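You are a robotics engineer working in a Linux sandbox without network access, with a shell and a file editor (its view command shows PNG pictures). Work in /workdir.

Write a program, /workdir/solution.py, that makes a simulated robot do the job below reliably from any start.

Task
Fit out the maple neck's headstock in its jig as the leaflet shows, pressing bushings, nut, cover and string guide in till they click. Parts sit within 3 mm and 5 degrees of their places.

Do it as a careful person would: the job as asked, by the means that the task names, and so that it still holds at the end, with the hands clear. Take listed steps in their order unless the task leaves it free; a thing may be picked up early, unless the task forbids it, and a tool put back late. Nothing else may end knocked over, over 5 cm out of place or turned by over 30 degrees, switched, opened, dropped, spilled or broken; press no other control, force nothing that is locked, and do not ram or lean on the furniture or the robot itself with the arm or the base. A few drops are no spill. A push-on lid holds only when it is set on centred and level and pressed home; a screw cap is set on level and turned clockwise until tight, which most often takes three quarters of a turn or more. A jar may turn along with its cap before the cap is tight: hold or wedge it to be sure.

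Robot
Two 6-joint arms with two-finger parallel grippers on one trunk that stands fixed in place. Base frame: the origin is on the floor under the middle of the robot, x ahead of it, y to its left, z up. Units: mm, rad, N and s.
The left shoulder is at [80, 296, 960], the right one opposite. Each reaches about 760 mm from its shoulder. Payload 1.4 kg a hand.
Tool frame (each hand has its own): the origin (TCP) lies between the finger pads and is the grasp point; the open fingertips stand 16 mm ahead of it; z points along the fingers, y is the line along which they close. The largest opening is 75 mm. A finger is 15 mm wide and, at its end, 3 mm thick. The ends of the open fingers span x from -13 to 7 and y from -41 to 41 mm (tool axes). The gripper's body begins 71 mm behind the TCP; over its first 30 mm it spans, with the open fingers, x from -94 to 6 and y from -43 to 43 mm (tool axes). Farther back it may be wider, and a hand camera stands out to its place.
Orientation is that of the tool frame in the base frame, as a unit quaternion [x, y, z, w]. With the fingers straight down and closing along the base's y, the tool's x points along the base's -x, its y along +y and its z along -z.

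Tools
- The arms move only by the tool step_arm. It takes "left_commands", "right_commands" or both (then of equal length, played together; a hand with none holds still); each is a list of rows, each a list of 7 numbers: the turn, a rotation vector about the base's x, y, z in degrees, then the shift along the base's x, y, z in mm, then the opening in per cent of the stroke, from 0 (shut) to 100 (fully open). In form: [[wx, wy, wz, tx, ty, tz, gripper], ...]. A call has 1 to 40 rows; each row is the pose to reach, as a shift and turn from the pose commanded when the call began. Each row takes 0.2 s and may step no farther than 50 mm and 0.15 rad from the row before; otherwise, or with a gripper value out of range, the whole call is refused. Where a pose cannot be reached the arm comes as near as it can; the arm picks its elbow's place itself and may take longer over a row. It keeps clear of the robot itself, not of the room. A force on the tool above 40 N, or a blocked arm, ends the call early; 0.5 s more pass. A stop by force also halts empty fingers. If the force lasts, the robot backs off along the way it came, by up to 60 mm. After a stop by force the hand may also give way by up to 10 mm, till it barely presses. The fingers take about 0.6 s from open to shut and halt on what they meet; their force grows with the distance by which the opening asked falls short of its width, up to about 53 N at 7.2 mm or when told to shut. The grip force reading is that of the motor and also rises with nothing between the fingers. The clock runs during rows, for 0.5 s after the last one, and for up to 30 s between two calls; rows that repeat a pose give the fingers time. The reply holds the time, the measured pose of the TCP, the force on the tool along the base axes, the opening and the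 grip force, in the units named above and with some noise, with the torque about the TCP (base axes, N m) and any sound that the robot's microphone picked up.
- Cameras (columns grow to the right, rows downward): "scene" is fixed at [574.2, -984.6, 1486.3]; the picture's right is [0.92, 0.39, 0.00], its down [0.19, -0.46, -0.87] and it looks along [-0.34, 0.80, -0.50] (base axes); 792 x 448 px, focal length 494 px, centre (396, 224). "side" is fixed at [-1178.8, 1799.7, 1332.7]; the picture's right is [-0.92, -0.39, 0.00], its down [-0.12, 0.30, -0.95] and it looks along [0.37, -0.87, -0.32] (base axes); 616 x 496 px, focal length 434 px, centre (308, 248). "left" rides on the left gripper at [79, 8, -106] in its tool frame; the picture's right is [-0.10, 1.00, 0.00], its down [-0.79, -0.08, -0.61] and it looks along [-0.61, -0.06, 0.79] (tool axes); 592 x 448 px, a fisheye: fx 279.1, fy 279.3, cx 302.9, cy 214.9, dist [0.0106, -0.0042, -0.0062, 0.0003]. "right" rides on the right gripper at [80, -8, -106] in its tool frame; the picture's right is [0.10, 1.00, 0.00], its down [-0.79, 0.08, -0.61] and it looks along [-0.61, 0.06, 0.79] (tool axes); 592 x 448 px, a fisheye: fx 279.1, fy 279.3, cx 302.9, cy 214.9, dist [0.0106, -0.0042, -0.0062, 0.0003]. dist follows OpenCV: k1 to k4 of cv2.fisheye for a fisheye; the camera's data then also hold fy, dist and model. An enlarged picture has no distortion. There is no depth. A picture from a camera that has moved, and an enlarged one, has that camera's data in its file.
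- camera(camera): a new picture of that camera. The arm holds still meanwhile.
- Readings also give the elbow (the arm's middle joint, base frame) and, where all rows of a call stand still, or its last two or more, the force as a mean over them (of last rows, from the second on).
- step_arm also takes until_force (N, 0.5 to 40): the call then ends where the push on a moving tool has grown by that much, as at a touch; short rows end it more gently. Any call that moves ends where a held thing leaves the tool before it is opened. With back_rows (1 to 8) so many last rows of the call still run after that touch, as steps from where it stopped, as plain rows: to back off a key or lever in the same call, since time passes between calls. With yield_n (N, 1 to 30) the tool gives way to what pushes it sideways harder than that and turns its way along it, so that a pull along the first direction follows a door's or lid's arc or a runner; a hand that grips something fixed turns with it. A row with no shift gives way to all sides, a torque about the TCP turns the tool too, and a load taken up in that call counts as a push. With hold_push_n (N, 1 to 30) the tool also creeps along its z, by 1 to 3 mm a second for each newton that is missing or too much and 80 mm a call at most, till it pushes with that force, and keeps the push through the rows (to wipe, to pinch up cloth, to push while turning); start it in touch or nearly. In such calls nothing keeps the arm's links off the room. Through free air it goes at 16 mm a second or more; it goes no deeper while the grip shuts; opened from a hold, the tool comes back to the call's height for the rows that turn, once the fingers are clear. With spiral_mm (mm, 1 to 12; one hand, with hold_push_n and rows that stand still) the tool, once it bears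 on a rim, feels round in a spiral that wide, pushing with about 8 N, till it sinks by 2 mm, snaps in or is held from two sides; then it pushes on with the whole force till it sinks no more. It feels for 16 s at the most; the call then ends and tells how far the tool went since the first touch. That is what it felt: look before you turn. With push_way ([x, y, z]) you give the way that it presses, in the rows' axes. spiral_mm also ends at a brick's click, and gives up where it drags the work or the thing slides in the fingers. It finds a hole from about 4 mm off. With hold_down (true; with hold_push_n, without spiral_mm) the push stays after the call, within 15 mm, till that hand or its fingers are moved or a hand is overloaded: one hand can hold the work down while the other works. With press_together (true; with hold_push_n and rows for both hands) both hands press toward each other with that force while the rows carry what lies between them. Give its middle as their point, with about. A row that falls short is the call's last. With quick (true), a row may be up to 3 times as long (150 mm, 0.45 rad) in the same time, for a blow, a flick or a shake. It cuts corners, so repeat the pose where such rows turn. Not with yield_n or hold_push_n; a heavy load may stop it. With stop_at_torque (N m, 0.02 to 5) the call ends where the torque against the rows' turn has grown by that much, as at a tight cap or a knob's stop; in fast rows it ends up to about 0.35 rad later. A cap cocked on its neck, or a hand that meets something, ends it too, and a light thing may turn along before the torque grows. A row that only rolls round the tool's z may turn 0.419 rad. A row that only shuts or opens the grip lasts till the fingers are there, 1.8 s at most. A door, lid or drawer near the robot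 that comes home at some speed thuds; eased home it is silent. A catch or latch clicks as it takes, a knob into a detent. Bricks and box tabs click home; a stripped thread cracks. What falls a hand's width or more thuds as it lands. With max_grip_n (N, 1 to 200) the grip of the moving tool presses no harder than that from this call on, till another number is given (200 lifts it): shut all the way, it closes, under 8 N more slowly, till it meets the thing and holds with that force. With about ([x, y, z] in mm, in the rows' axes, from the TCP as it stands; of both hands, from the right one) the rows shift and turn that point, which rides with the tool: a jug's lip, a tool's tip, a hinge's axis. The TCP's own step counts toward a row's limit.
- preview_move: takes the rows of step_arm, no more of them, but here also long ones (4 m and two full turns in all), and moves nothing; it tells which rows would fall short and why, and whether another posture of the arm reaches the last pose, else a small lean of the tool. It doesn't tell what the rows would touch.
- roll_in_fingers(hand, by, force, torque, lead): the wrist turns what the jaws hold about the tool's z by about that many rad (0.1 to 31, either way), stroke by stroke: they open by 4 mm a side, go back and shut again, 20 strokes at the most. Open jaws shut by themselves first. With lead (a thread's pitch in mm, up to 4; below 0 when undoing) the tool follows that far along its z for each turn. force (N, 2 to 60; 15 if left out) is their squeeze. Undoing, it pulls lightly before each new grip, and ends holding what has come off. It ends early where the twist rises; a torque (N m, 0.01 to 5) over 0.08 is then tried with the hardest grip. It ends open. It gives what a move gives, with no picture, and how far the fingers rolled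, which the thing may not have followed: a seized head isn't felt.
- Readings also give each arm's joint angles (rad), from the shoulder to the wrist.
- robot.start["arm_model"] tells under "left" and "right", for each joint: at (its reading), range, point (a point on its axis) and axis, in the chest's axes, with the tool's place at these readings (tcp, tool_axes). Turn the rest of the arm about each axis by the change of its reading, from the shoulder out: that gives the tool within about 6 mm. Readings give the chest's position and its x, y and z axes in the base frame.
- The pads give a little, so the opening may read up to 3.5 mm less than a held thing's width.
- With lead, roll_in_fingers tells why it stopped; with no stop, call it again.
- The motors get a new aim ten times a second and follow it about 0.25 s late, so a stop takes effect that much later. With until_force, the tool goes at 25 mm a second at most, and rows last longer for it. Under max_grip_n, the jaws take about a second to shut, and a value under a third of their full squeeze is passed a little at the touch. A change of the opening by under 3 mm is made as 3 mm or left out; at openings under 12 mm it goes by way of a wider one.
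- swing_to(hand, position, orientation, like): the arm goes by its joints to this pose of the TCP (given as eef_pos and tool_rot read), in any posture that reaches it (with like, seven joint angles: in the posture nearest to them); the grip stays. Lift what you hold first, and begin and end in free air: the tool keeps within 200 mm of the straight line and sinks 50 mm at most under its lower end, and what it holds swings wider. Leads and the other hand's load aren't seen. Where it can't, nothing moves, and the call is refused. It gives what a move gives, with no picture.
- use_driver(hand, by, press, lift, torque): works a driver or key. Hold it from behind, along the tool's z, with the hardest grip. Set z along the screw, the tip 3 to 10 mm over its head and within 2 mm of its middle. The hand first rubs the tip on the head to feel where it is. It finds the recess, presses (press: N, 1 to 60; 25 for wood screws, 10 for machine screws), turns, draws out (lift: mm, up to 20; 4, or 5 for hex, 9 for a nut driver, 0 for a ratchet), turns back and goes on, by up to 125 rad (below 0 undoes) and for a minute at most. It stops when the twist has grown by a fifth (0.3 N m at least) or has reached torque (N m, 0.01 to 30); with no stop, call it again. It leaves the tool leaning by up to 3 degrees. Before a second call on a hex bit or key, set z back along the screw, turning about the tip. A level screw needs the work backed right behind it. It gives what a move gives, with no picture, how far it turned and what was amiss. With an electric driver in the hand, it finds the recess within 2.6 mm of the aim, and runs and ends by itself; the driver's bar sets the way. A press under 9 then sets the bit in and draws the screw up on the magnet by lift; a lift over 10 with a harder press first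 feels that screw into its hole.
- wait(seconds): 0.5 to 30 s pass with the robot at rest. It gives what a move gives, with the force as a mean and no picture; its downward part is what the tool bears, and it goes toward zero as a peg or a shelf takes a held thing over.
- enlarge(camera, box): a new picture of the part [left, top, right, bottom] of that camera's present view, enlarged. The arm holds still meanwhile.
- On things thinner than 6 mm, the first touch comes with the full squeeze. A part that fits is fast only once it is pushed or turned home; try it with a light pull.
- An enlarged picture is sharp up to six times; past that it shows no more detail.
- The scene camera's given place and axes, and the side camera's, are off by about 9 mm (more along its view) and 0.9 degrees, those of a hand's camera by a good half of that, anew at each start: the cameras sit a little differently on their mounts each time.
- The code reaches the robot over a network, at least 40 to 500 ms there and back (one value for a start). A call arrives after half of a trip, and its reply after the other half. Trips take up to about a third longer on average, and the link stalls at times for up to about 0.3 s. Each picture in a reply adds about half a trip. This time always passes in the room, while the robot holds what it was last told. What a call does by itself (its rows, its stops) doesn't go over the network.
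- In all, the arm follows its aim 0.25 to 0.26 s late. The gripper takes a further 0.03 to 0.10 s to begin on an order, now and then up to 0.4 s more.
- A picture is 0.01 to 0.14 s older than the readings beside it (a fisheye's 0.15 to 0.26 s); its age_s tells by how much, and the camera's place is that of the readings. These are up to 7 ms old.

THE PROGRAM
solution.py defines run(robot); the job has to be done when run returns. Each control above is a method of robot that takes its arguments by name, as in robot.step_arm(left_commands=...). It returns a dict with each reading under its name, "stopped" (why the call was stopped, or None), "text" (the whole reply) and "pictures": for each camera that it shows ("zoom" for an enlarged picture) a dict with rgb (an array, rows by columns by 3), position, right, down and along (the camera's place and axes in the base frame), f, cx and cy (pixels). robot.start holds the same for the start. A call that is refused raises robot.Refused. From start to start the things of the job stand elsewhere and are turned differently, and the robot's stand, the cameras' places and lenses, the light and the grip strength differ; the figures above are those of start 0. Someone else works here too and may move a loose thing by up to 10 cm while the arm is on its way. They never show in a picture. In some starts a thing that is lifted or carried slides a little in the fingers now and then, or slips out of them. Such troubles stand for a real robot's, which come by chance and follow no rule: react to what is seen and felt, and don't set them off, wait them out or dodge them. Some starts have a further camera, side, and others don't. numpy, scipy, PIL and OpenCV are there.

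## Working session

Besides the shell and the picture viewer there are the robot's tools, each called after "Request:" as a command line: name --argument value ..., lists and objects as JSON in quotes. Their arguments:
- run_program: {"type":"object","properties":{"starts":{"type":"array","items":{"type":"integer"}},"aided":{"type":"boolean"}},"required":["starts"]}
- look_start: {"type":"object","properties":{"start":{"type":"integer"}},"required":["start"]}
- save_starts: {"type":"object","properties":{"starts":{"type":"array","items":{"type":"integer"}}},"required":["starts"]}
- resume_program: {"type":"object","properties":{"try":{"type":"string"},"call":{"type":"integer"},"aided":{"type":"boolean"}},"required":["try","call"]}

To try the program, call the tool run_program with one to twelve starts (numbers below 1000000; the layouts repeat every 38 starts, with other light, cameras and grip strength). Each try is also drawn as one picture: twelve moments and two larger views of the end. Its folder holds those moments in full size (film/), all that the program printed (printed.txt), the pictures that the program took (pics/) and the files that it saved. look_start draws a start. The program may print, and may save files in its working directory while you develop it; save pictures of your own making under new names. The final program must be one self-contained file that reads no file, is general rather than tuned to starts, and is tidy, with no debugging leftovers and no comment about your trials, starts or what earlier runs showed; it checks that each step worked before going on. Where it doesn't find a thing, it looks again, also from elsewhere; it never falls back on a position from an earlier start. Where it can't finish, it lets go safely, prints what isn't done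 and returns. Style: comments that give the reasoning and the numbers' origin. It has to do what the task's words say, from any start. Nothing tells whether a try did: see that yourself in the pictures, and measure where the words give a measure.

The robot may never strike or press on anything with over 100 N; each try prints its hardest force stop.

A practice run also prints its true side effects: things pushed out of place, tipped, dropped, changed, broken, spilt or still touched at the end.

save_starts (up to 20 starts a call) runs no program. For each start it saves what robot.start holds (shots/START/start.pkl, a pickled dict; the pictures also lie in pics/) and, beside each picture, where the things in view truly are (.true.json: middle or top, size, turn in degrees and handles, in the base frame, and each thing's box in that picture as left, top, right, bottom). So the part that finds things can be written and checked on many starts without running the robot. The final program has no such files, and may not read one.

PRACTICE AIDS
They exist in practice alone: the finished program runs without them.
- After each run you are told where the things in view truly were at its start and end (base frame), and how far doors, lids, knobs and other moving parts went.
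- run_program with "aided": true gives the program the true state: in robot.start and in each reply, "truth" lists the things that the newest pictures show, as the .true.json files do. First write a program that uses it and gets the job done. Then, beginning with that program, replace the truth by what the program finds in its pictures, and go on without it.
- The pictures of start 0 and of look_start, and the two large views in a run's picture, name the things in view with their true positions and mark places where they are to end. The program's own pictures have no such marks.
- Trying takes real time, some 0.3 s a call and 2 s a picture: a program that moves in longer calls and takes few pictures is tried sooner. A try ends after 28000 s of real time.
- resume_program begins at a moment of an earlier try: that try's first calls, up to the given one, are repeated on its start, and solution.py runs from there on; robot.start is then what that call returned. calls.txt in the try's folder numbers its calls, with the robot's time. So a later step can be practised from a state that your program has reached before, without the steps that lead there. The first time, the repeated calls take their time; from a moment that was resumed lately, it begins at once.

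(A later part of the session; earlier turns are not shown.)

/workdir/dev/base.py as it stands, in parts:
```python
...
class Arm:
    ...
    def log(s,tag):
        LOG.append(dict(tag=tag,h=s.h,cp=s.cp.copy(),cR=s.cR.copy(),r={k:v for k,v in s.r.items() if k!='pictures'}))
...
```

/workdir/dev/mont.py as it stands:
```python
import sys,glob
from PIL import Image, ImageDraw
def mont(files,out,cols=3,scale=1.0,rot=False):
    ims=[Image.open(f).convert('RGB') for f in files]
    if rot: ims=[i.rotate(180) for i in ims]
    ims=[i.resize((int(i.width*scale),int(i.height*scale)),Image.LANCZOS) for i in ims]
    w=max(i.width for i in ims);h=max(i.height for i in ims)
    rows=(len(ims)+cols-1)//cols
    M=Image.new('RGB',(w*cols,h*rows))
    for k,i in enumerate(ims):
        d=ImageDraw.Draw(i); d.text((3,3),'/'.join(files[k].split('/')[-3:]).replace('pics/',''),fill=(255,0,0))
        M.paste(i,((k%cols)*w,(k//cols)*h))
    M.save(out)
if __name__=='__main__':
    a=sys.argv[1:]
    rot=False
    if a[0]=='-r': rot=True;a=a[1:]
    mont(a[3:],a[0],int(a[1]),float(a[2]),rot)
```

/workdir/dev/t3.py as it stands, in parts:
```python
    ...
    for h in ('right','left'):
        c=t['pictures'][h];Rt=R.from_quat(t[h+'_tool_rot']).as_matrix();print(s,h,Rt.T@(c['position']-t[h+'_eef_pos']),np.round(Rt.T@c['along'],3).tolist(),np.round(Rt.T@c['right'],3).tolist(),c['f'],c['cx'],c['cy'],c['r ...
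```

```bash
mkdir -p /workdir/dev/src; cd /workdir/dev/src; cat > a_geom.py <<'E'
"""Fit out a guitar neck's headstock in its jig."""
import itertools

import cv2
import numpy as np
from scipy.spatial import ConvexHull
from scipy.spatial.transform import Rotation


class Failure(Exception):
    """A step did not work."""


# --------------------------------------------------------------------------- poses (4 x 4)

def pose(place=(0, 0, 0), turn=(0, 0, 0)):
    T = np.eye(4)
    T[:3, :3] = cv2.Rodrigues(np.array(turn, float))[0]
    T[:3, 3] = place
    return T


def shift(x=0.0, y=0.0, z=0.0):
    return pose((x, y, z))


def spin(x=0.0, y=0.0, z=0.0):
    """A turn about the origin, from a rotation vector in degrees."""
    return pose(turn=np.radians([x, y, z]))


def nudge(six):
    return pose(six[:3], six[3:6])


def six_of(T):
    return np.r_[T[:3, 3], Rotation.from_matrix(T[:3, :3]).as_rotvec()]


def inv(T):
    U = np.eye(4)
    U[:3, :3] = T[:3, :3].T
    U[:3, 3] = -T[:3, 3] @ T[:3, :3]
    return U


def carry(T, points):
    return np.asarray(points, float) @ T[:3, :3].T + T[:3, 3]


def gap(A, B):
    """The shift and the turn, both in base axes, that lead from pose A to pose B."""
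    return np.r_[B[:3, 3] - A[:3, 3], Rotation.from_matrix(B[:3, :3] @ A[:3, :3].T).as_rotvec()]


def between(A, B, step=20.0, turn=0.1):
    """Evenly spaced poses on the straight way from A (left out) to B."""
    way = gap(A, B)
    count = int(max(norm(way[:3]) / step, norm(way[3:]) / turn)) + 1
    poses = []
    for part in np.arange(1, count + 1) / count:
        T = pose(turn=part * way[3:]) @ A
        T[:3, 3] = A[:3, 3] + part * way[:3]
        poses.append(T)
    return poses


def norm(v):
    return np.linalg.norm(v, axis=-1)


def unit(v):
    return v / np.maximum(norm(v), 1e-9)[..., None]


def yaw_of(T):
    return np.degrees(np.arctan2(T[1, 0], T[0, 0]))


def wrap(degrees, period=360):
    return (degrees + period / 2) % period - period / 2

E
cat > b_shapes.py <<'E'

# --------------------------------------------------------------------------- shapes
# A tone says how the inside of an edge differs from its outside: (lighter, yellower).
GOLD, WHITE, DARK, STEEL, ANY = (-0.2, 1.0), (0.6, -0.8), (-1.0, 0.0), (0.0, -1.0), (0.0, 0.0)


def trace(corners, step, closed=True):
    """Points about `step` apart along a polygon, with the direction of travel at each."""
    corners = np.array(corners, float)
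    if closed:
        corners = np.vstack([corners, corners[:1]])
    legs = np.diff(corners, axis=0)
    ends = np.cumsum(norm(legs))
    count = max(2, int(ends[-1] / step))
    at = (np.arange(count) + 0.5) * ends[-1] / count
    leg = np.searchsorted(ends, at)
    way = unit(legs[leg])
    return corners[leg + 1] - way * (ends[leg] - at)[:, None], way


def ring(x, y, z, radius, count=32):
    angle = np.arange(count) * 2 * np.pi / count
    return np.c_[x + radius * np.cos(angle), y + radius * np.sin(angle), np.full(count, z)]


def oblong(x, y, z, size_x, size_y):
    return [(x + i * size_x / 2, y + j * size_y / 2, z) for i, j in ((-1, -1), (1, -1), (1, 1), (-1, 1))]


def lathe(*profile):
    """Points of a body of revolution about z, from (radius, height) pairs."""
    return np.vstack([ring(0, 0, z, radius) for radius, z in profile])


def block(low, high, radius=0.0):
    """Points of a box whose edges are rounded with this radius."""
    corners = np.array(list(itertools.product(*zip(np.add(low, radius), np.subtract(high, radius)))))
    ball = unit(np.array([v for v in itertools.product((-2, -1, 0, 1, 2), repeat=3) if 2 in np.abs(v)], float))
    return (corners[:, None] + radius * ball).reshape(-1, 3)


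class Solid:
    """A convex body."""

    def __init__(self, points, tone=ANY):
        hull = ConvexHull(points)
        self.points = hull.points[hull.vertices]
        self.planes = np.unique(hull.equations.round(3), axis=0)
        self.tone = tone

    def outline(self, eye, step):
        """Its silhouette from `eye`, running anticlockwise as seen from there."""
        ahead = unit(self.points.mean(0) - eye)
        right = unit(np.cross(ahead, (0.3, 0.5, 0.81)))
        rays = self.points - eye
        flat = np.c_[rays @ right, rays @ np.cross(right, ahead)] / (rays @ ahead)[:, None]
        return trace(self.points[cv2.convexHull(1000 * flat.astype('f4'), returnPoints=False).ravel()], step)

    def crossed(self, eye, points):
        """How far along each ray from `eye` (1 is at its point) the body begins; inf on a miss."""
        height = self.planes[:, :3] @ eye + self.planes[:, 3]
        rate = (points - eye) @ self.planes[:, :3].T
        at = -height / np.where(np.abs(rate) < 1e-9, 1e-9, rate)
        enter, leave = np.where(rate < 0, at, 0).max(1), np.where(rate >= 0, at, np.inf).min(1)
        return np.where(enter < leave, enter, np.inf)


class Shape:
    """Convex solids, of which the silhouette shows, and marks: edges drawn on level faces."""

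    def __init__(self, solids=(), marks=(), step=1.0):
        self.solids, self.step = list(solids), step
        self.marks = [(*trace(corners, step, closed), tone) for corners, closed, tone in marks]
        self.points = np.vstack([solid.points for solid in self.solids] + [mark[0] for mark in self.marks])

    def edges(self, eye):
        """Points, directions and tones of the edges seen from `eye` (in the shape's own frame)."""
        found = list(self.marks)
        for solid in self.solids:
            points, way = solid.outline(eye, self.step)
            keep = np.ones(len(points), bool)
            for other in self.solids:
                if other is not solid:
                    # An edge in front of a solid of its own colour shows as little as a hidden one.
                    keep &= other.crossed(eye, points) > (1e9 if other.tone == solid.tone else 1)
            found.append((points[keep], way[keep], solid.tone))
        return (np.vstack([f[0] for f in found]), np.vstack([f[1] for f in found]),
                np.vstack([np.tile(f[2], (len(f[0]), 1)) for f in found]))


BENCH = 740.0

# Neck: the origin lies on its underside, below the middle pair of holes; y points to the heel.
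HEADSTOCK, FRETBOARD, NUT_END, HEEL = 14.0, 26.3, 118.0, 578.0
HOLES = [(x, y) for x in (-21, 21) for y in (-38, 0, 38)]
DOTS = [(0, 205.3), (0, 266.6), (0, 321.3), (0, 369.9), (-11, 433.1), (11, 433.1), (0, 486.2), (0, 516.8),
        (0, 544.2)]
RIM = [(12, -68), (28, -63), (34, -52), (36, 58), (20, 94)]
NECK = Shape(step=1.5, marks=[(ring(x, y, HEADSTOCK, 5.1), True, DARK) for x, y in HOLES]
             + [(ring(0, 19, HEADSTOCK, 2.25), True, DARK), (oblong(0, 76, HEADSTOCK, 8.8, 16.8), True, DARK),
                ([(-x, y, HEADSTOCK) for x, y in RIM[3::-1]] + [(x, y, HEADSTOCK) for x, y in RIM[:4]], False, ANY)]
             + [(ring(x, y, FRETBOARD, 2.93), True, WHITE) for x, y in DOTS]
             + [([(21.5, NUT_END, FRETBOARD), (28, HEEL, FRETBOARD), (-28, HEEL, FRETBOARD),
                  (-21.5, NUT_END, FRETBOARD)], False, DARK)])

# Jig: the origin lies on the bench, below the middle of the plate; y points to the cradle.
PLATE, POCKET = 22.0, 17.0
JIG = Shape(step=1.5, marks=[(oblong(x, y, PLATE, 22.9, 18.9), True, ANY) for x, y in HOLES]
            + [(oblong(0, 0, PLATE, 80, 120), True, WHITE)])

E
cat > c_vision.py <<'E'

# --------------------------------------------------------------------------- seeing

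def to_pixels(lens, points):
    """Pixel places of points given in the camera's frame; (0, 0) is the first pixel's middle."""
    x, y, z = np.moveaxis(points, -1, 0)
    if 'dist' in lens:
        radius = np.hypot(x, y) + 1e-9
        angle = np.arctan2(radius, z)
        gain = angle * np.polyval(np.r_[lens['dist'][::-1], 1], angle ** 2) / radius
    else:
        gain = 1 / np.maximum(z, 1e-3)
    return np.stack([lens['cx'] + lens['f'] * gain * x, lens['cy'] + lens.get('fy', lens['f']) * gain * y], -1) - 0.5


def sample(image, pixels):
    return cv2.remap(image, pixels.astype('f4'), None, cv2.INTER_LINEAR)


def tones(rgb):
    """Lightness and yellowness as logarithms, which keep their contrast in a shadow."""
    return np.stack([np.log(rgb.mean(-1) + 40) * 1.4,
                     np.log((rgb[..., :2].mean(-1) + 12) / (rgb[..., 2] + 12)) * 1.2], -1)


class View:
    """A picture, the pose of the camera that took it, and the mask of its usable pixels."""

    def __init__(self, picture, T):
        self.lens, self.T = picture, T
        self.rgb = cv2.GaussianBlur(picture['rgb'].astype('f4'), (0, 0), 0.7)
        self.clear = np.zeros(self.rgb.shape[:2], 'u1')
        self.clear[4:-4, 4:-4] = 1

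    def project(self, points):
        return to_pixels(self.lens, carry(inv(self.T), points))

    def cover(self, shape, T, margin=1.0):
        """Rule out the pixels that a shape hides, and `margin` mm round them."""
        for solid in shape.solids:
            points = carry(T, solid.outline(carry(inv(T), self.T[:3, 3]), 3.0)[0])
            scale = self.lens['f'] / norm(points.mean(0) - self.T[:3, 3])
            outline = cv2.convexHull(np.clip(self.project(points), -9000, 9000).round().astype('i4'))
            cv2.fillConvexPoly(self.clear, outline, 0)
            cv2.polylines(self.clear, [outline], True, 0, int(2 * margin * scale) + 1)

    def edges(self, shape, T, floor=-np.inf):
        """The shape's edges that should show here: points, tones, pixels, outward normals."""
        points, way, tone = shape.edges(carry(inv(T), self.T[:3, 3]))
        world = carry(T, points)
        pixels = self.project(world)
        along = unit(self.project(carry(T, points + 0.01 * way)) - pixels)
        keep = (sample(self.clear, np.clip(pixels, -9, 9000)[None])[0] > 0) & (world[:, 2] > floor)
        return points[keep], tone[keep], pixels[keep], along[keep][:, ::-1] * (-1, 1)


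def find_edges(view, pixels, normals, tone, reach):
    """For each pixel, how far along its normal the nearest good edge lies, and how strong it is."""
    stride = np.maximum(reach / 12, 0.5)[:, None]
    offsets = np.arange(-16, 17) * stride
    line = pixels[:, None] + offsets[..., None] * normals[:, None]
    along = normals[:, None, ::-1] * (-1, 1) * np.maximum(stride, 0.8)[..., None]
    rgb = np.mean([sample(view.rgb, line + k * along) for k in range(-2, 3)], 0)
    profile = tones(rgb)
    # The logarithm would pull a blurred edge toward its dark side, so lightness is only scaled.
    profile[..., 0] = 1.4 * rgb.mean(-1) / (rgb.mean((1, 2)) + 40)[:, None]
    drop = (profile[:, :-4] + profile[:, 1:-3] - profile[:, 3:-1] - profile[:, 4:]) / 2
    plain = norm(drop)
    known = np.any(tone, axis=1)[:, None]
    strength = np.where(known, 0.75 * np.maximum((drop * tone[:, None]).sum(-1), 0) + 0.25 * plain, plain)
    strength *= sample(view.clear, line[:, 2:-2]) > 0
    left, middle, right = strength[:, :-2], strength[:, 1:-1], strength[:, 2:]
    peak = offsets[:, 3:-3] + 0.5 * stride * (left - right) / np.minimum(left + right - 2 * middle, -1e-6)
    merit = np.sqrt(middle) * (middle >= np.maximum(left, right)) * np.exp(-(peak / reach[:, None]) ** 2)
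    pick = np.arange(len(pixels)), merit.argmax(1)
    return peak[pick], middle[pick] * (merit[pick] > 0)


class Fit:
    """A shape's pose from its edges in the views, starting at T, which is known to within `spread`.

    T: the pose found. info: what the pictures alone tell of it (inverse covariance of a nudge in
    the shape's frame). support: the share of the expected edges that are there. count: their number.
    """

    def __init__(self, shape, views, T, spread, reach=2.0, floor=-np.inf):
        prior = np.diag(np.r_[spread, 0.1] ** -2.0)  # the 7th unknown: edges that all lie a little outside
        self.T, self.info, self.support, self.count = T, np.zeros((6, 6)), 0.0, 0
        for radius in np.geomspace(reach, 0.5, 5).tolist() + [0.5]:
            rows = [self.measure(shape, view, radius, floor) for view in views]
            slope, miss, strength = (np.concatenate(column) for column in zip(*rows))
            if len(miss) < 8:
                return
            drift = np.r_[six_of(inv(T) @ self.T), 0]
            step = np.zeros(7)
            for _ in range(6):
                rest = miss - slope @ step
                # Edges are good to about 0.06 mm, but neighbours err alike: 40 count in full at most.
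                weight = (strength / (strength + 0.08)) ** 2 / (1 + (3 * rest / radius) ** 2) ** 2
                weight *= min(1, 40 / len(miss)) / (0.06 * radius / 0.5) ** 2
                info = slope.T @ (slope * weight[:, None])
                step = np.linalg.solve(info + prior, slope.T @ (weight * miss) - prior @ drift)
            self.T = self.T @ nudge(step)
        self.info = info[:6, :6] - np.outer(info[6, :6], info[6, :6]) / (info[6, 6] + prior[6, 6])
        self.support = np.mean((np.abs(miss - slope @ step) < 0.25) & (strength > 0.05))
        self.count = len(miss)

    def measure(self, shape, view, radius, floor):
        points, tone, pixels, normals = view.edges(shape, self.T, floor)
        if not len(points):
            return np.zeros((0, 7)), np.zeros(0), np.zeros(0)
        moved = view.project(carry(self.T, points[:, None] + 0.01 * np.eye(3))) - pixels[:, None]
        pull = (moved * normals[:, None]).sum(-1) / 0.01  # pixels along the normal for each mm
        scale = norm(pull)
        offset, strength = find_edges(view, pixels, normals, tone, np.maximum(radius * scale, 2.0))
        slope = np.c_[pull, np.cross(points, pull), scale] / scale[:, None]
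        return slope, offset / scale, strength


def search(shape, view, poses, reach, grain=1.0, floor=-np.inf):
    """Slide the shape level, up to `reach` mm from each of the poses (which share one place).

    Gives the best pose and the share of the shape's edges that it explains. The picture is
    resampled on a level plane, `grain` mm a pixel, where sliding is a correlation.
    """
    eye = view.T[:3, 3]
    drawn = []
    for T in poses:
        points, way, tone = shape.edges(carry(inv(T), eye))
        keep = carry(T, points)[:, 2] > floor
        drawn.append((carry(T, points[keep]), carry(T, (points + 0.01 * way)[keep]), tone[keep]))
    level = np.median(drawn[0][0][:, 2])

    def flatten(points):
        return (eye + (points - eye) * (level - eye[2]) / (points[:, 2:] - eye[2]))[:, :2] / grain

    every = flatten(np.vstack([d[0] for d in drawn]))
    low, pad = np.floor(every.min(0)).astype(int), int(reach / grain)
    size = np.ceil(every.max(0)).astype(int) - low + 1
    x, y = np.meshgrid(*(np.arange(a - pad, a + n + pad) * grain for a, n in zip(low, size)), indexing='ij')
    pixels = np.clip(view.project(np.dstack([x, y, np.full(x.shape, level)])), -9, 9000)
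    blur = 0.4 * grain * view.lens['f'] / norm(drawn[0][0].mean(0) - eye)
    image = cv2.GaussianBlur(tones(sample(cv2.GaussianBlur(view.rgb, (0, 0), blur), pixels)), (0, 0), 1.0)
    clear = cv2.erode(sample(view.clear, pixels), np.ones((5, 5), 'u1')).astype('f4')
    gx, gy = np.gradient(image, axis=(0, 1))
    # Every clear edge counts alike, so that a faint outline that fits beats a bright one that doesn't.
    gain = clear / np.sqrt((gx ** 2 + gy ** 2).sum(-1) + 0.04 ** 2)
    gx, gy = gx * gain[..., None], gy * gain[..., None]
    fields = [*np.moveaxis(np.dstack([gx, gy]), -1, 0), (gx ** 2 - gy ** 2).sum(-1), (2 * gx * gy).sum(-1), clear]
    best, found = -1.0, poses[0]
    for T, (points, ahead, tone) in zip(poses, drawn):
        place = flatten(points)
        tx, ty = unit(flatten(ahead) - place).T
        plain = ~np.any(tone, axis=1)
        weights = [*(-ty * tone.T), *(tx * tone.T), plain * (ty ** 2 - tx ** 2), plain * -2 * tx * ty, tx * 0 + 1]
        sums = []
        for field, weight in zip(fields, weights):
            stamp = np.zeros(size, 'f4')
            np.add.at(stamp, tuple((place.round().astype(int) - low).T), weight)
            sums.append(cv2.matchTemplate(field.astype('f4'), stamp, cv2.TM_CCORR) if weight.any() else 0)
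        score = sum(sums[:-1]) / np.maximum(sums[-1], min(0.7 * len(place), 200))
        if score.max() > best:
            i, j = np.unravel_index(score.argmax(), score.shape)
            best, found = score.max(), shift((i - pad) * grain, (j - pad) * grain) @ T
    return found, best

E
cd /workdir; cat > dev/lib.py <<'E'
import sys,glob,pickle,os,json,time
from PIL import Image,ImageDraw
for _f in sorted(glob.glob('/workdir/dev/src/*.py')): exec(compile(open(_f).read(),_f,'exec'))
np.set_printoptions(precision=2,suppress=True,linewidth=170)
def overlay(view,items,text='',floor=-1e9,out=None):
    a=np.array(view.lens['rgb']);a=np.where(view.clear[...,None]>0,a,(a*0.6+[0,0,70]).astype('u1'))
    im=Image.fromarray(a.astype('u1'));d=ImageDraw.Draw(im)
    for k,(sh,T) in enumerate(items):
        for u in view.edges(sh,T,floor)[2]: d.rectangle([u[0],u[1],u[0]+1,u[1]+1],fill=['red','lime','cyan','magenta'][k%4])
    d.text((3,3),text,fill='red')
    return im
def sheet(ims,cols,out='v/a.png',scale=1):
    w=max(i.width for i in ims);h=max(i.height for i in ims);M=Image.new('RGB',(w*cols,h*((len(ims)+cols-1)//cols)))
    for k,i in enumerate(ims): M.paste(i,(k%cols*w,k//cols*h))
    if scale!=1: M=M.resize((int(M.width*scale),int(M.height*scale)),Image.LANCZOS)
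    M.save(out)
def sfm_views():
    st,V,X=pickle.load(open('/workdir/dev/sfm3.pkl','rb'));Q,t,s=pickle.load(open('/workdir/dev/align.pkl','rb'))
    for v in V:
        T=np.eye(4);T[:3,3]=s*Q@v['P']+t;T[:3,:3]=Q@v['Rt'];v['T']=T
    return st,V
def camT(c):
    T=np.eye(4);T[:3,:3]=Rotation.from_matrix(np.array([c['right'],c['down'],c['along']]).T).as_matrix();T[:3,3]=c['position'];return T
def show6(T): s=six_of(T);return np.r_[s[:3],np.degrees(s[3:])]
E
cat > dev/t.py <<'E'
exec(open('dev/lib.py').read())
ims=[]
for s in range(20):
    st=pickle.load(open(f'shots/{s}/start.pkl','rb'))
    tr=[t for f in glob.glob(f'shots/{s}/pics/*.true.json') for t in json.load(open(f))['things'] if 'neck' in t['name']][0]
    for h in ('right','left'):
        c=st['pictures'][h];v=View(c,camT(c));t0=time.time()
        T,sc=search(NECK,v,[shift(350,-250,740)@spin(z=a) for a in np.arange(-8,9,1.)],220,2.0);t1=time.time()
        f=Fit(NECK,[v],T,[15,15,15,.08,.08,.08],reach=5)
        print(s,h,'%.2f'%sc,show6(T)[[0,1,5]],show6(f.T),'%.2f'%f.support,f.count,tr['centre'][0],tr['centre'][1]-255,'%.2f %.2f'%(t1-t0,time.time()-t1))
        if s<3: ims.append(overlay(v,[(NECK,T),(NECK,f.T)]))
sheet(ims,3)
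E
python3 dev/t.py
```

```text
0 right 0.76 [ 408. -126.    2.] [ 422.9  -108.53  725.97    2.31  -10.9     3.01] 0.44 751 406.0 -118.0 0.45 0.04
0 left 0.42 [ 414. -150.   -1.] [ 416.3  -151.3   738.09    0.46   -8.56   -1.18] 0.34 1128 406.0 -118.0 0.41 0.06
1 right 0.70 [ 392. -272.    2.] [ 400.55 -273.82  735.18    2.08   -7.91    3.02] 0.41 1128 375.0 -288.0 0.43 0.06
1 left 0.50 [ 398. -320.    3.] [ 397.71 -319.47  744.98    0.69   -7.14    2.93] 0.41 1128 375.0 -288.0 0.43 0.07
2 right 0.68 [ 410. -306.   -4.] [ 422.86 -303.63  723.56    2.39   -7.37   -2.97] 0.42 1128 417.0 -312.0 0.50 0.06
2 left 0.43 [ 358. -458.    2.] [ 361.38 -459.9   734.24    0.22    1.85    2.21] 0.34 750 417.0 -312.0 0.48 0.04
3 right 0.62 [ 410. -224.   -2.] [ 421.77 -226.01  728.09    1.7   -10.81   -1.25] 0.41 1128 415.0 -238.0 0.53 0.06
3 left 0.50 [ 372. -188.   -4.] [ 373.18 -180.54  739.61    2.75   -1.75   -2.34] 0.46 1128 415.0 -238.0 0.47 0.10
4 right 0.58 [ 382. -194.   -1.] [ 389.25 -194.    732.71    0.49   -6.03   -1.04] 0.22 1128 380.0 -203.0 0.44 0.07
4 left 0.54 [ 370. -196.    0.] [ 376.75 -199.23  734.96    2.2    -5.06    1.22] 0.48 1128 380.0 -203.0 0.42 0.06
5 right 0.64 [ 298. -264.    0.] [ 295.37 -262.17  746.62   -0.91   -0.21   -0.14] 0.45 1128 307.0 -253.0 0.41 0.06
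5 left 0.53 [ 254. -470.    4.] [ 260.39 -470.36  744.71   -0.48   -0.16    4.92] 0.32 928 307.0 -253.0 0.41 0.05
6 right 0.59 [ 404. -270.   -2.] [ 413.41 -274.59  729.94    1.78   -5.83   -1.02] 0.40 1128 424.0 -283.0 0.40 0.06
6 left 0.45 [ 312. -464.    1.] [ 309.25 -465.43  734.57    0.34    1.21    0.45] 0.42 672 424.0 -283.0 0.42 0.04
7 right 0.61 [ 346. -272.   -2.] [ 348.55 -273.3   738.49    0.09   -4.21   -2.02] 0.37 1128 356.0 -265.0 0.48 0.08
7 left 0.43 [ 282. -444.   -5.] [ 281.21 -423.42  742.21    1.61    3.44   -3.99] 0.14 569 356.0 -265.0 0.51 0.03
8 right 0.53 [ 288. -292.   -1.] [ 287.21 -294.37  735.87    0.78   -3.4    -0.9 ] 0.39 1128 273.0 -301.0 0.47 0.07
8 left 0.40 [130. -52.   0.] [130.71 -54.63 733.57   1.62   3.42   0.17] 0.08 464 273.0 -301.0 0.54 0.04
9 right 0.52 [ 284. -228.   -2.] [ 282.82 -229.12  735.06    0.55   -0.64   -2.4 ] 0.15 1128 277.0 -226.0 0.52 0.06
9 left 0.58 [ 300. -226.    5.] [ 299.31 -225.3   738.79    0.39    0.03    4.52] 0.30 1128 277.0 -226.0 0.43 0.06
10 right 0.61 [ 374. -262.    0.] [ 383.91 -268.57  725.14    3.17   -8.49    1.15] 0.42 1128 378.0 -284.0 0.44 0.08
10 left 0.48 [ 456. -278.    5.] [ 453.18 -264.26  746.35    1.53   -4.36    5.48] 0.39 1128 378.0 -284.0 0.56 0.06
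11 right 0.58 [ 282. -354.   -5.] [ 279.21 -357.39  738.07    0.71    2.23   -5.56] 0.37 1128 317.0 -380.0 0.41 0.05
11 left 0.55 [ 242. -424.   -6.] [ 232.53 -422.82  743.55   -0.46    1.42   -7.15] 0.48 524 317.0 -380.0 0.42 0.04
12 right 0.68 [ 330. -282.   -3.] [ 330.55 -283.29  737.26    0.55   -4.23   -3.49] 0.44 1128 329.0 -287.0 0.46 0.06
12 left 0.54 [ 348. -330.    3.] [ 345.17 -326.27  749.25   -1.42   -6.69    2.16] 0.35 1128 329.0 -287.0 0.45 0.06
13 right 0.68 [ 416. -296.    3.] [ 426.24 -302.45  727.18    2.64   -6.      3.92] 0.40 1128 414.0 -306.0 0.44 0.06
13 left 0.43 [ 184. -130.    3.] [ 190.53 -131.9   738.69   -0.69    2.47    4.25] 0.33 801 414.0 -306.0 0.44 0.05
14 right 0.51 [ 438. -236.   -2.] [ 458.05 -220.36  720.58    1.6   -11.24   -1.32] 0.39 1044 434.0 -222.0 0.43 0.09
14 left 0.52 [ 404. -220.   -4.] [ 407.14 -220.74  735.62    1.31   -2.6    -3.55] 0.46 1128 434.0 -222.0 0.47 0.06
15 right 0.61 [ 298. -268.   -6.] [ 292.66 -269.21  749.32   -0.21    0.08   -6.48] 0.40 1128 322.0 -265.0 0.47 0.07
15 left 0.54 [ 204. -460.   -3.] [ 210.36 -464.46  738.91   -3.38   -1.37   -1.91] 0.38 833 322.0 -265.0 0.43 0.05
16 right 0.60 [ 312. -240.   -2.] [ 311.85 -239.92  734.41    0.61    0.26   -2.3 ] 0.41 1111 314.0 -254.0 0.43 0.06
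16 left 0.50 [ 234. -380.    1.] [ 233.8  -374.8   740.74    0.83   -0.29    1.  ] 0.42 602 314.0 -254.0 0.46 0.04
17 right 0.68 [ 432. -290.    1.] [ 443.38 -295.81  727.86    2.53   -7.33    2.08] 0.38 1128 433.0 -318.0 0.43 0.06
17 left 0.47 [ 152. -156.    1.] [ 146.77 -155.07  737.7     0.58   -0.04    0.21] 0.45 621 433.0 -318.0 0.45 0.04
18 right 0.72 [ 366. -314.    2.] [ 369.93 -318.26  731.01    1.36   -2.08    2.4 ] 0.43 1128 382.0 -310.0 0.43 0.06
18 left 0.42 [ 290. -466.    1.] [ 296.45 -465.97  742.11    0.07   -0.01    1.83] 0.40 623 382.0 -310.0 0.43 0.04
19 right 0.60 [ 312. -308.    0.] [ 307.08 -308.39  742.73   -0.12   -0.75   -0.79] 0.45 1128 307.0 -301.0 0.50 0.06
19 left 0.55 [ 226. -456.    0.] [ 231.55 -454.51  742.13    1.18    2.77    1.1 ] 0.27 948 307.0 -301.0 0.48 0.05
```

View /workdir/v/a.png

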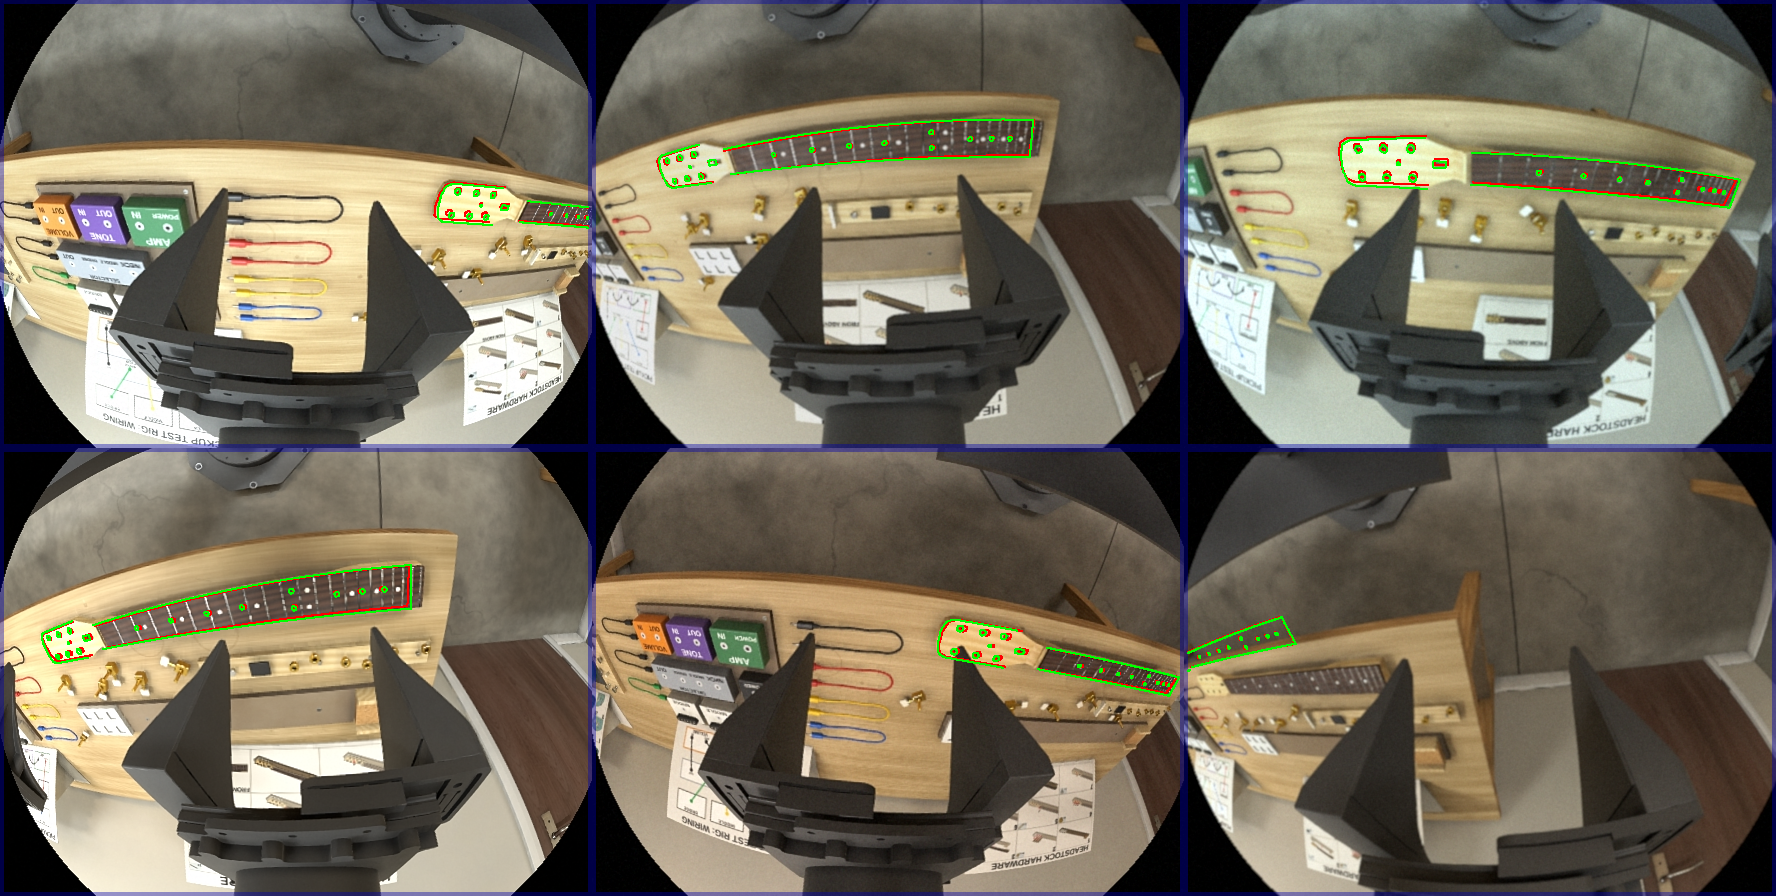

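```bash
cd /workdir; cat >> dev/lib.py <<'E'
from scipy.optimize import least_squares
from scipy.spatial import cKDTree
def measure(build,p0,views,fixed=(),reaches=(1.5,1,.6,.4,.3),floor=-1e9,quiet=False,sig=None):
    """build(p) -> list of (shape,T) or per-view list via callable; refines parameters"""
    names=[k for k in p0 if k not in fixed];x=np.array([p0[k] for k in names],float);x00=x.copy()
    P=lambda x:type('P',(),{**p0,**dict(zip(names,x))})
    def contours(x):
        items=build(P(x));out=[]
        for i,v in enumerate(views):
            it=items(i) if callable(items) else items
            e=[(v.edges(sh,T,floor),T) for sh,T in it]
            out.append((np.vstack([a[2] for a,T in e]),np.vstack([a[3] for a,T in e]),np.vstack([a[1] for a,T in e]),np.concatenate([v.lens['f']/carry(inv(v.T)@T,a[0])[:,2] for a,T in e])))
        return out
    for rg in reaches:
        M=[]
        for v,(px,n,tone,sc) in zip(views,contours(x)):
            if len(px)<3: M.append(None);continue
            d,s=find_edges(v,px,n,tone,np.maximum(rg*sc,2));ok=s>0.06
            M.append((px[ok]+d[ok,None]*n[ok],px[ok],n[ok],sc[ok]))
        def res(x):
            r=[]
            for m,(px,n,tone,sc) in zip(M,contours(x)):
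                if m is None or not len(m[0]): continue
                j=cKDTree(np.c_[px,n*8]).query(np.c_[m[1],m[2]*8])[1]
                nn=unit(n[j]+m[2]);r.append(((m[0]-px[j])*nn).sum(1)/m[3]*np.minimum(1,m[3]/5))
            return np.concatenate(r)
        r0=res(x);J=np.array([np.clip((res(x+0.05*e)-res(x-0.05*e))/0.1,-30,30) for e in np.eye(len(x))]).T;dx=np.zeros(len(x))
        for _ in range(10):
            w=1/(1+((r0+J@dx)/(rg/3))**2)**2;H=J.T@(J*w[:,None])+0.05*np.eye(len(x));dx=-np.linalg.solve(H,J.T@(r0*w)+0.05*(x-x00))
        x=x+dx
    sd=np.sqrt(np.diag(np.linalg.inv(H)))*0.15
    if not quiet: print(len(r0),'pts med %.3f'%np.median(np.abs(r0+J@dx)),' '.join('%s=%.2f%s'%(k,v,'(%.1f)'%s if s>0.1 else '') for k,v,s in zip(names,x,sd)))
    return P(x)
def crop(view,items,P,mm,out=440,floor=-1e9,text=''):
    u=view.project(np.array(P,float));h=mm*view.lens['f']/norm(view.T[:3,3]-P)
    im=Image.fromarray(view.lens['rgb']).transform((out,out),Image.EXTENT,(u[0]-h+.5,u[1]-h+.5,u[0]+h+.5,u[1]+h+.5),Image.BICUBIC);d=ImageDraw.Draw(im)
    for k,(sh,T) in enumerate(items):
        for q in (view.edges(sh,T,floor)[2]-u+h)*out/2/h: d.rectangle([q[0]-.5,q[1]-.5,q[0]+.5,q[1]+.5],fill=['red','lime','cyan','magenta'][k%4])
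    d.text((2,2),text,fill='red');return im
E
cat > dev/t.py <<'E'
exec(open('dev/lib.py').read())
st,V=sfm_views()
def near(P,minres=2.0,m=30):
    o=[]
    for v in V:
        for c in v['pics'][1:]:
            w=View(c,v['T']) if 0 else None
            Z=carry(inv(v['T']),P);u=to_pixels(c,Z)
            if Z[2]>0 and m<u[0]<592-m and m<u[1]<592-m and c['f']/norm(Z)>minres: o.append(View(c,v['T']))
    return o
T0=shift(308.69,-253.47,740)@spin(z=.38)
vs=[];[vs.extend(near(carry(T0,[0,y,26]),2.1)) for y in (150,300,430,540)]
print(len(vs))
def b(p):
    s=Solid([(sx*w,y,z) for sx in (-1,1) for w,y in ((p.w0,p.y0),(p.w1,p.y1)) for z in (p.z0,p.z1)],DARK)
    return [(Shape([s],step=3),T0@shift(p.x)@spin(z=p.a))]
p=measure(b,dict(w0=21.5,w1=28,y0=118,y1=578,z0=22,z1=26.8,x=0,a=0),vs,fixed=('x','a'))
ims=[overlay(v,b(p)) for v in vs[::3][:6]]
sheet(ims,3)
vs=near([392,-187,755],5)
def head(p):
    sh=Shape([Solid(block((-p.L/2,-p.W/2,0),(p.L/2,p.W/2,p.H),p.r),GOLD),Solid(lathe((p.pr,p.H-1),(p.pr,p.top-p.ch),(p.pr-p.ch,p.top)),GOLD),
      Solid(carry(shift(z=p.sz)@spin(y=90),lathe((p.sr,10),(p.sr,26))),GOLD),Solid(block((p.b0,-p.bw/2,p.sz-p.bt/2),(p.b1,p.bw/2,p.sz+p.bt/2),p.br),WHITE)],step=.5)
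    return [(sh,shift(p.x,p.y,p.z)@spin(z=p.a))]
p0=dict(L=22,W=18,H=13,r=1.2,pr=3,top=40,ch=.8,sz=8,sr=2.2,b0=24,b1=37,bw=18,bt=6,br=2,x=395.4,y=-174.4,z=740.5,a=255)
T,sc=search(head(type('P',(),p0))[0][0],vs[0],[shift(395,-174,740)@spin(z=a) for a in range(0,360,5)],10,.7);print(show6(T),sc)
p0.update(x=T[0,3],y=T[1,3],a=yaw_of(T))
p=measure(head,p0,vs,reaches=(2,1.5,1,.6,.4,.3,.3))
sheet([crop(v,head(p),[392,-187,755],34,800) for v in vs],2,'v/b.png')
E
python3 dev/t.py
```

```text
19
1834 pts med 0.064 w0=21.51 w1=29.16 y0=118.54 y1=578.97 z0=20.82(0.1) z1=26.63
[ 395.7 -174.7  740.    -0.    -0.  -105. ] 0.82828015
1466 pts med 0.045 L=21.56 W=17.57 H=13.19(0.1) r=1.53 pr=2.84 top=40.15(0.5) ch=0.65(0.5) sz=9.06 sr=2.43 b0=23.03 b1=37.14 bw=18.16 bt=6.14(0.1) br=2.94 x=395.78 y=-175.24 z=740.02 a=-105.09
```

View /workdir/v/b.png

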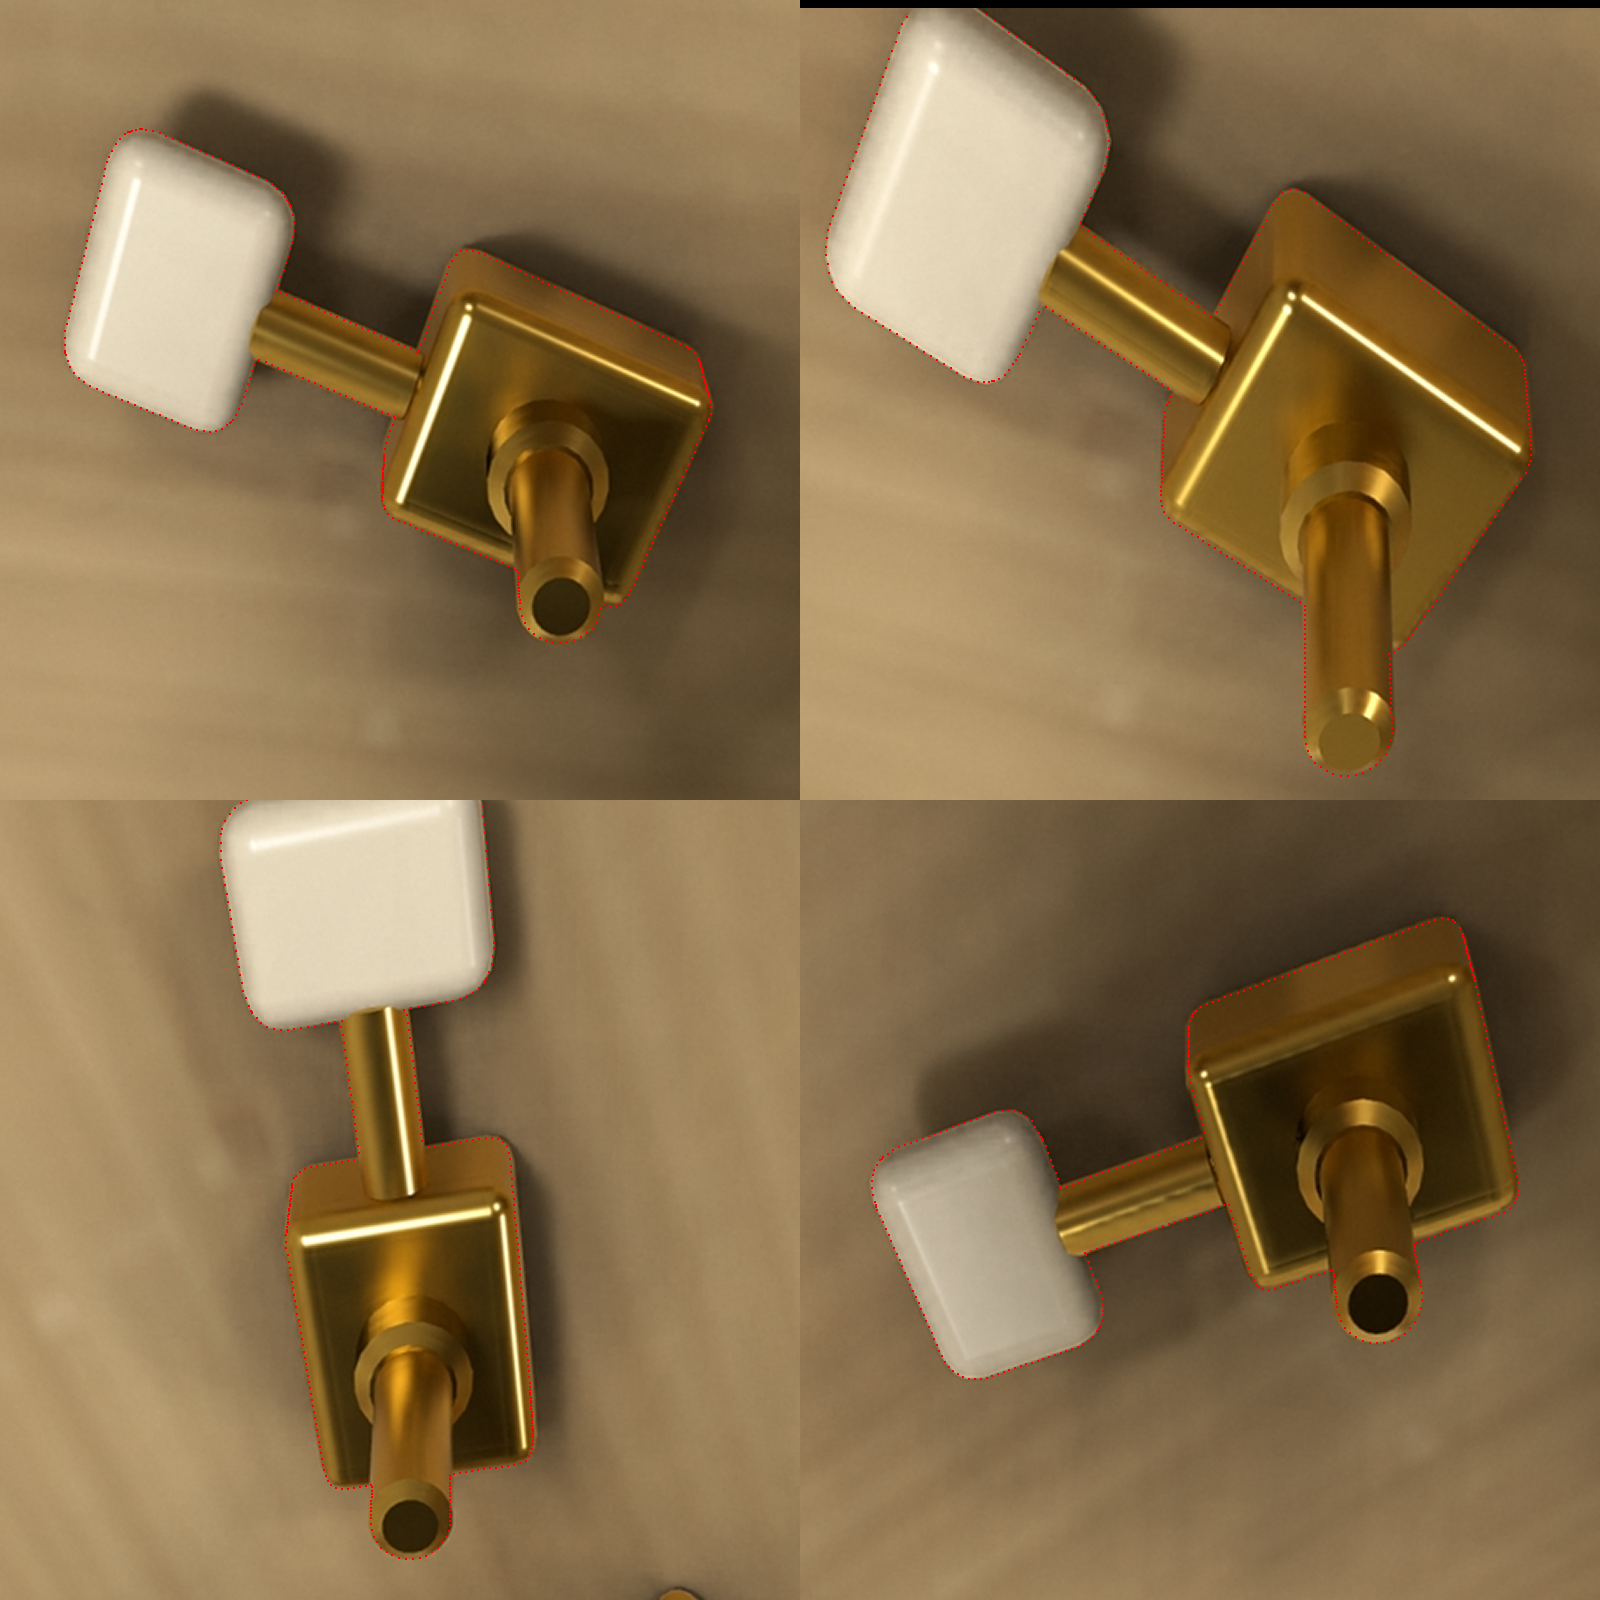

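```bash
cd /workdir; python3 - <<'E'
import re
p='dev/src/c_vision.py';s=open(p).read()
s=s.replace('''    profile = tones(rgb)
    # The logarithm would pull a blurred edge toward its dark side, so lightness is only scaled.
    profile[..., 0] = 1.4 * rgb.mean(-1) / (rgb.mean((1, 2)) + 40)[:, None]
''','''    # A logarithm would pull a blurred edge toward its dark side, so its tangent is used here.
    mean = rgb.mean(1, keepdims=True)
    profile = (tones(mean + 0.01 * (rgb - mean)) - tones(mean)) * 100
''')
s=s.replace('''rgb = np.mean([sample(view.rgb, line + k * along) for k in range(-2, 3)], 0)''','''rgb = np.mean([sample(view.rgb, line + k * along) for k in range(-2, 3)], 0, float)''')
s=s.replace('''        keep = carry(T, points)[:, 2] > floor
        drawn''','''        middle = np.array(view.clear.shape[::-1]) / 2
        keep = (np.abs(view.project(carry(T, points)) - middle) < 1.2 * middle).all(1)
        keep &= carry(T, points)[:, 2] > floor
        if keep.sum() < 8:
            return poses[0], 0.0
        drawn''')
open(p,'w').write(s)
E
cat > dev/t2.py <<'E'
exec(open('dev/t.py').read().split('T0=shift')[0])
exec('vs=near([392'+open('dev/t.py').read().split('vs=near([392')[1])
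E
python3 dev/t2.py
```

```text
[ 395.7 -174.7  740.    -0.    -0.  -105. ] 0.82828015
1470 pts med 0.042 L=21.61 W=17.57 H=13.08 r=1.57 pr=2.90 top=40.09(0.5) ch=0.71(0.5) sz=8.97 sr=2.41 b0=23.04 b1=37.11 bw=18.13 bt=6.13(0.1) br=2.93 x=395.74 y=-175.25 z=740.08 a=-105.01
```

```bash
cd /workdir; ls runs/012_start0 runs/012_start0/pics | head -50; cat runs/012_start0/calls.txt | head; python3 dev/mont.py v/a.png 3 1 runs/012_start0/pics/00[3-8]*.png
```

```text
runs/012_start0:
calls.txt
film
film.png
log.pkl
pics
printed.txt
solution.py

runs/012_start0/pics:
000_left.json
000_left.png
000_right.json
000_right.png
000_scene.json
000_scene.png
000_side.json
000_side.png
003_zoom.json
003_zoom.png
004_zoom.json
004_zoom.png
009_zoom.json
009_zoom.png
010_zoom.json
010_zoom.png
012_right.json
012_right.png
013_zoom.json
013_zoom.png
015_right.json
015_right.png
017_zoom.json
017_zoom.png
019_right.json
019_right.png
020_zoom.json
020_zoom.png
022_right.json
022_right.png
023_zoom.json
023_zoom.png
026_right.json
026_right.png
027_zoom.json
027_zoom.png
1 1.1 s swing_to
2 3.4 s step_arm
3 3.5 s enlarge
4 3.6 s enlarge
5 5.0 s swing_to
6 7.0 s step_arm
7 7.0 s enlarge
8 7.2 s enlarge
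9 9.6 s step_arm
10 9.6 s camera
```

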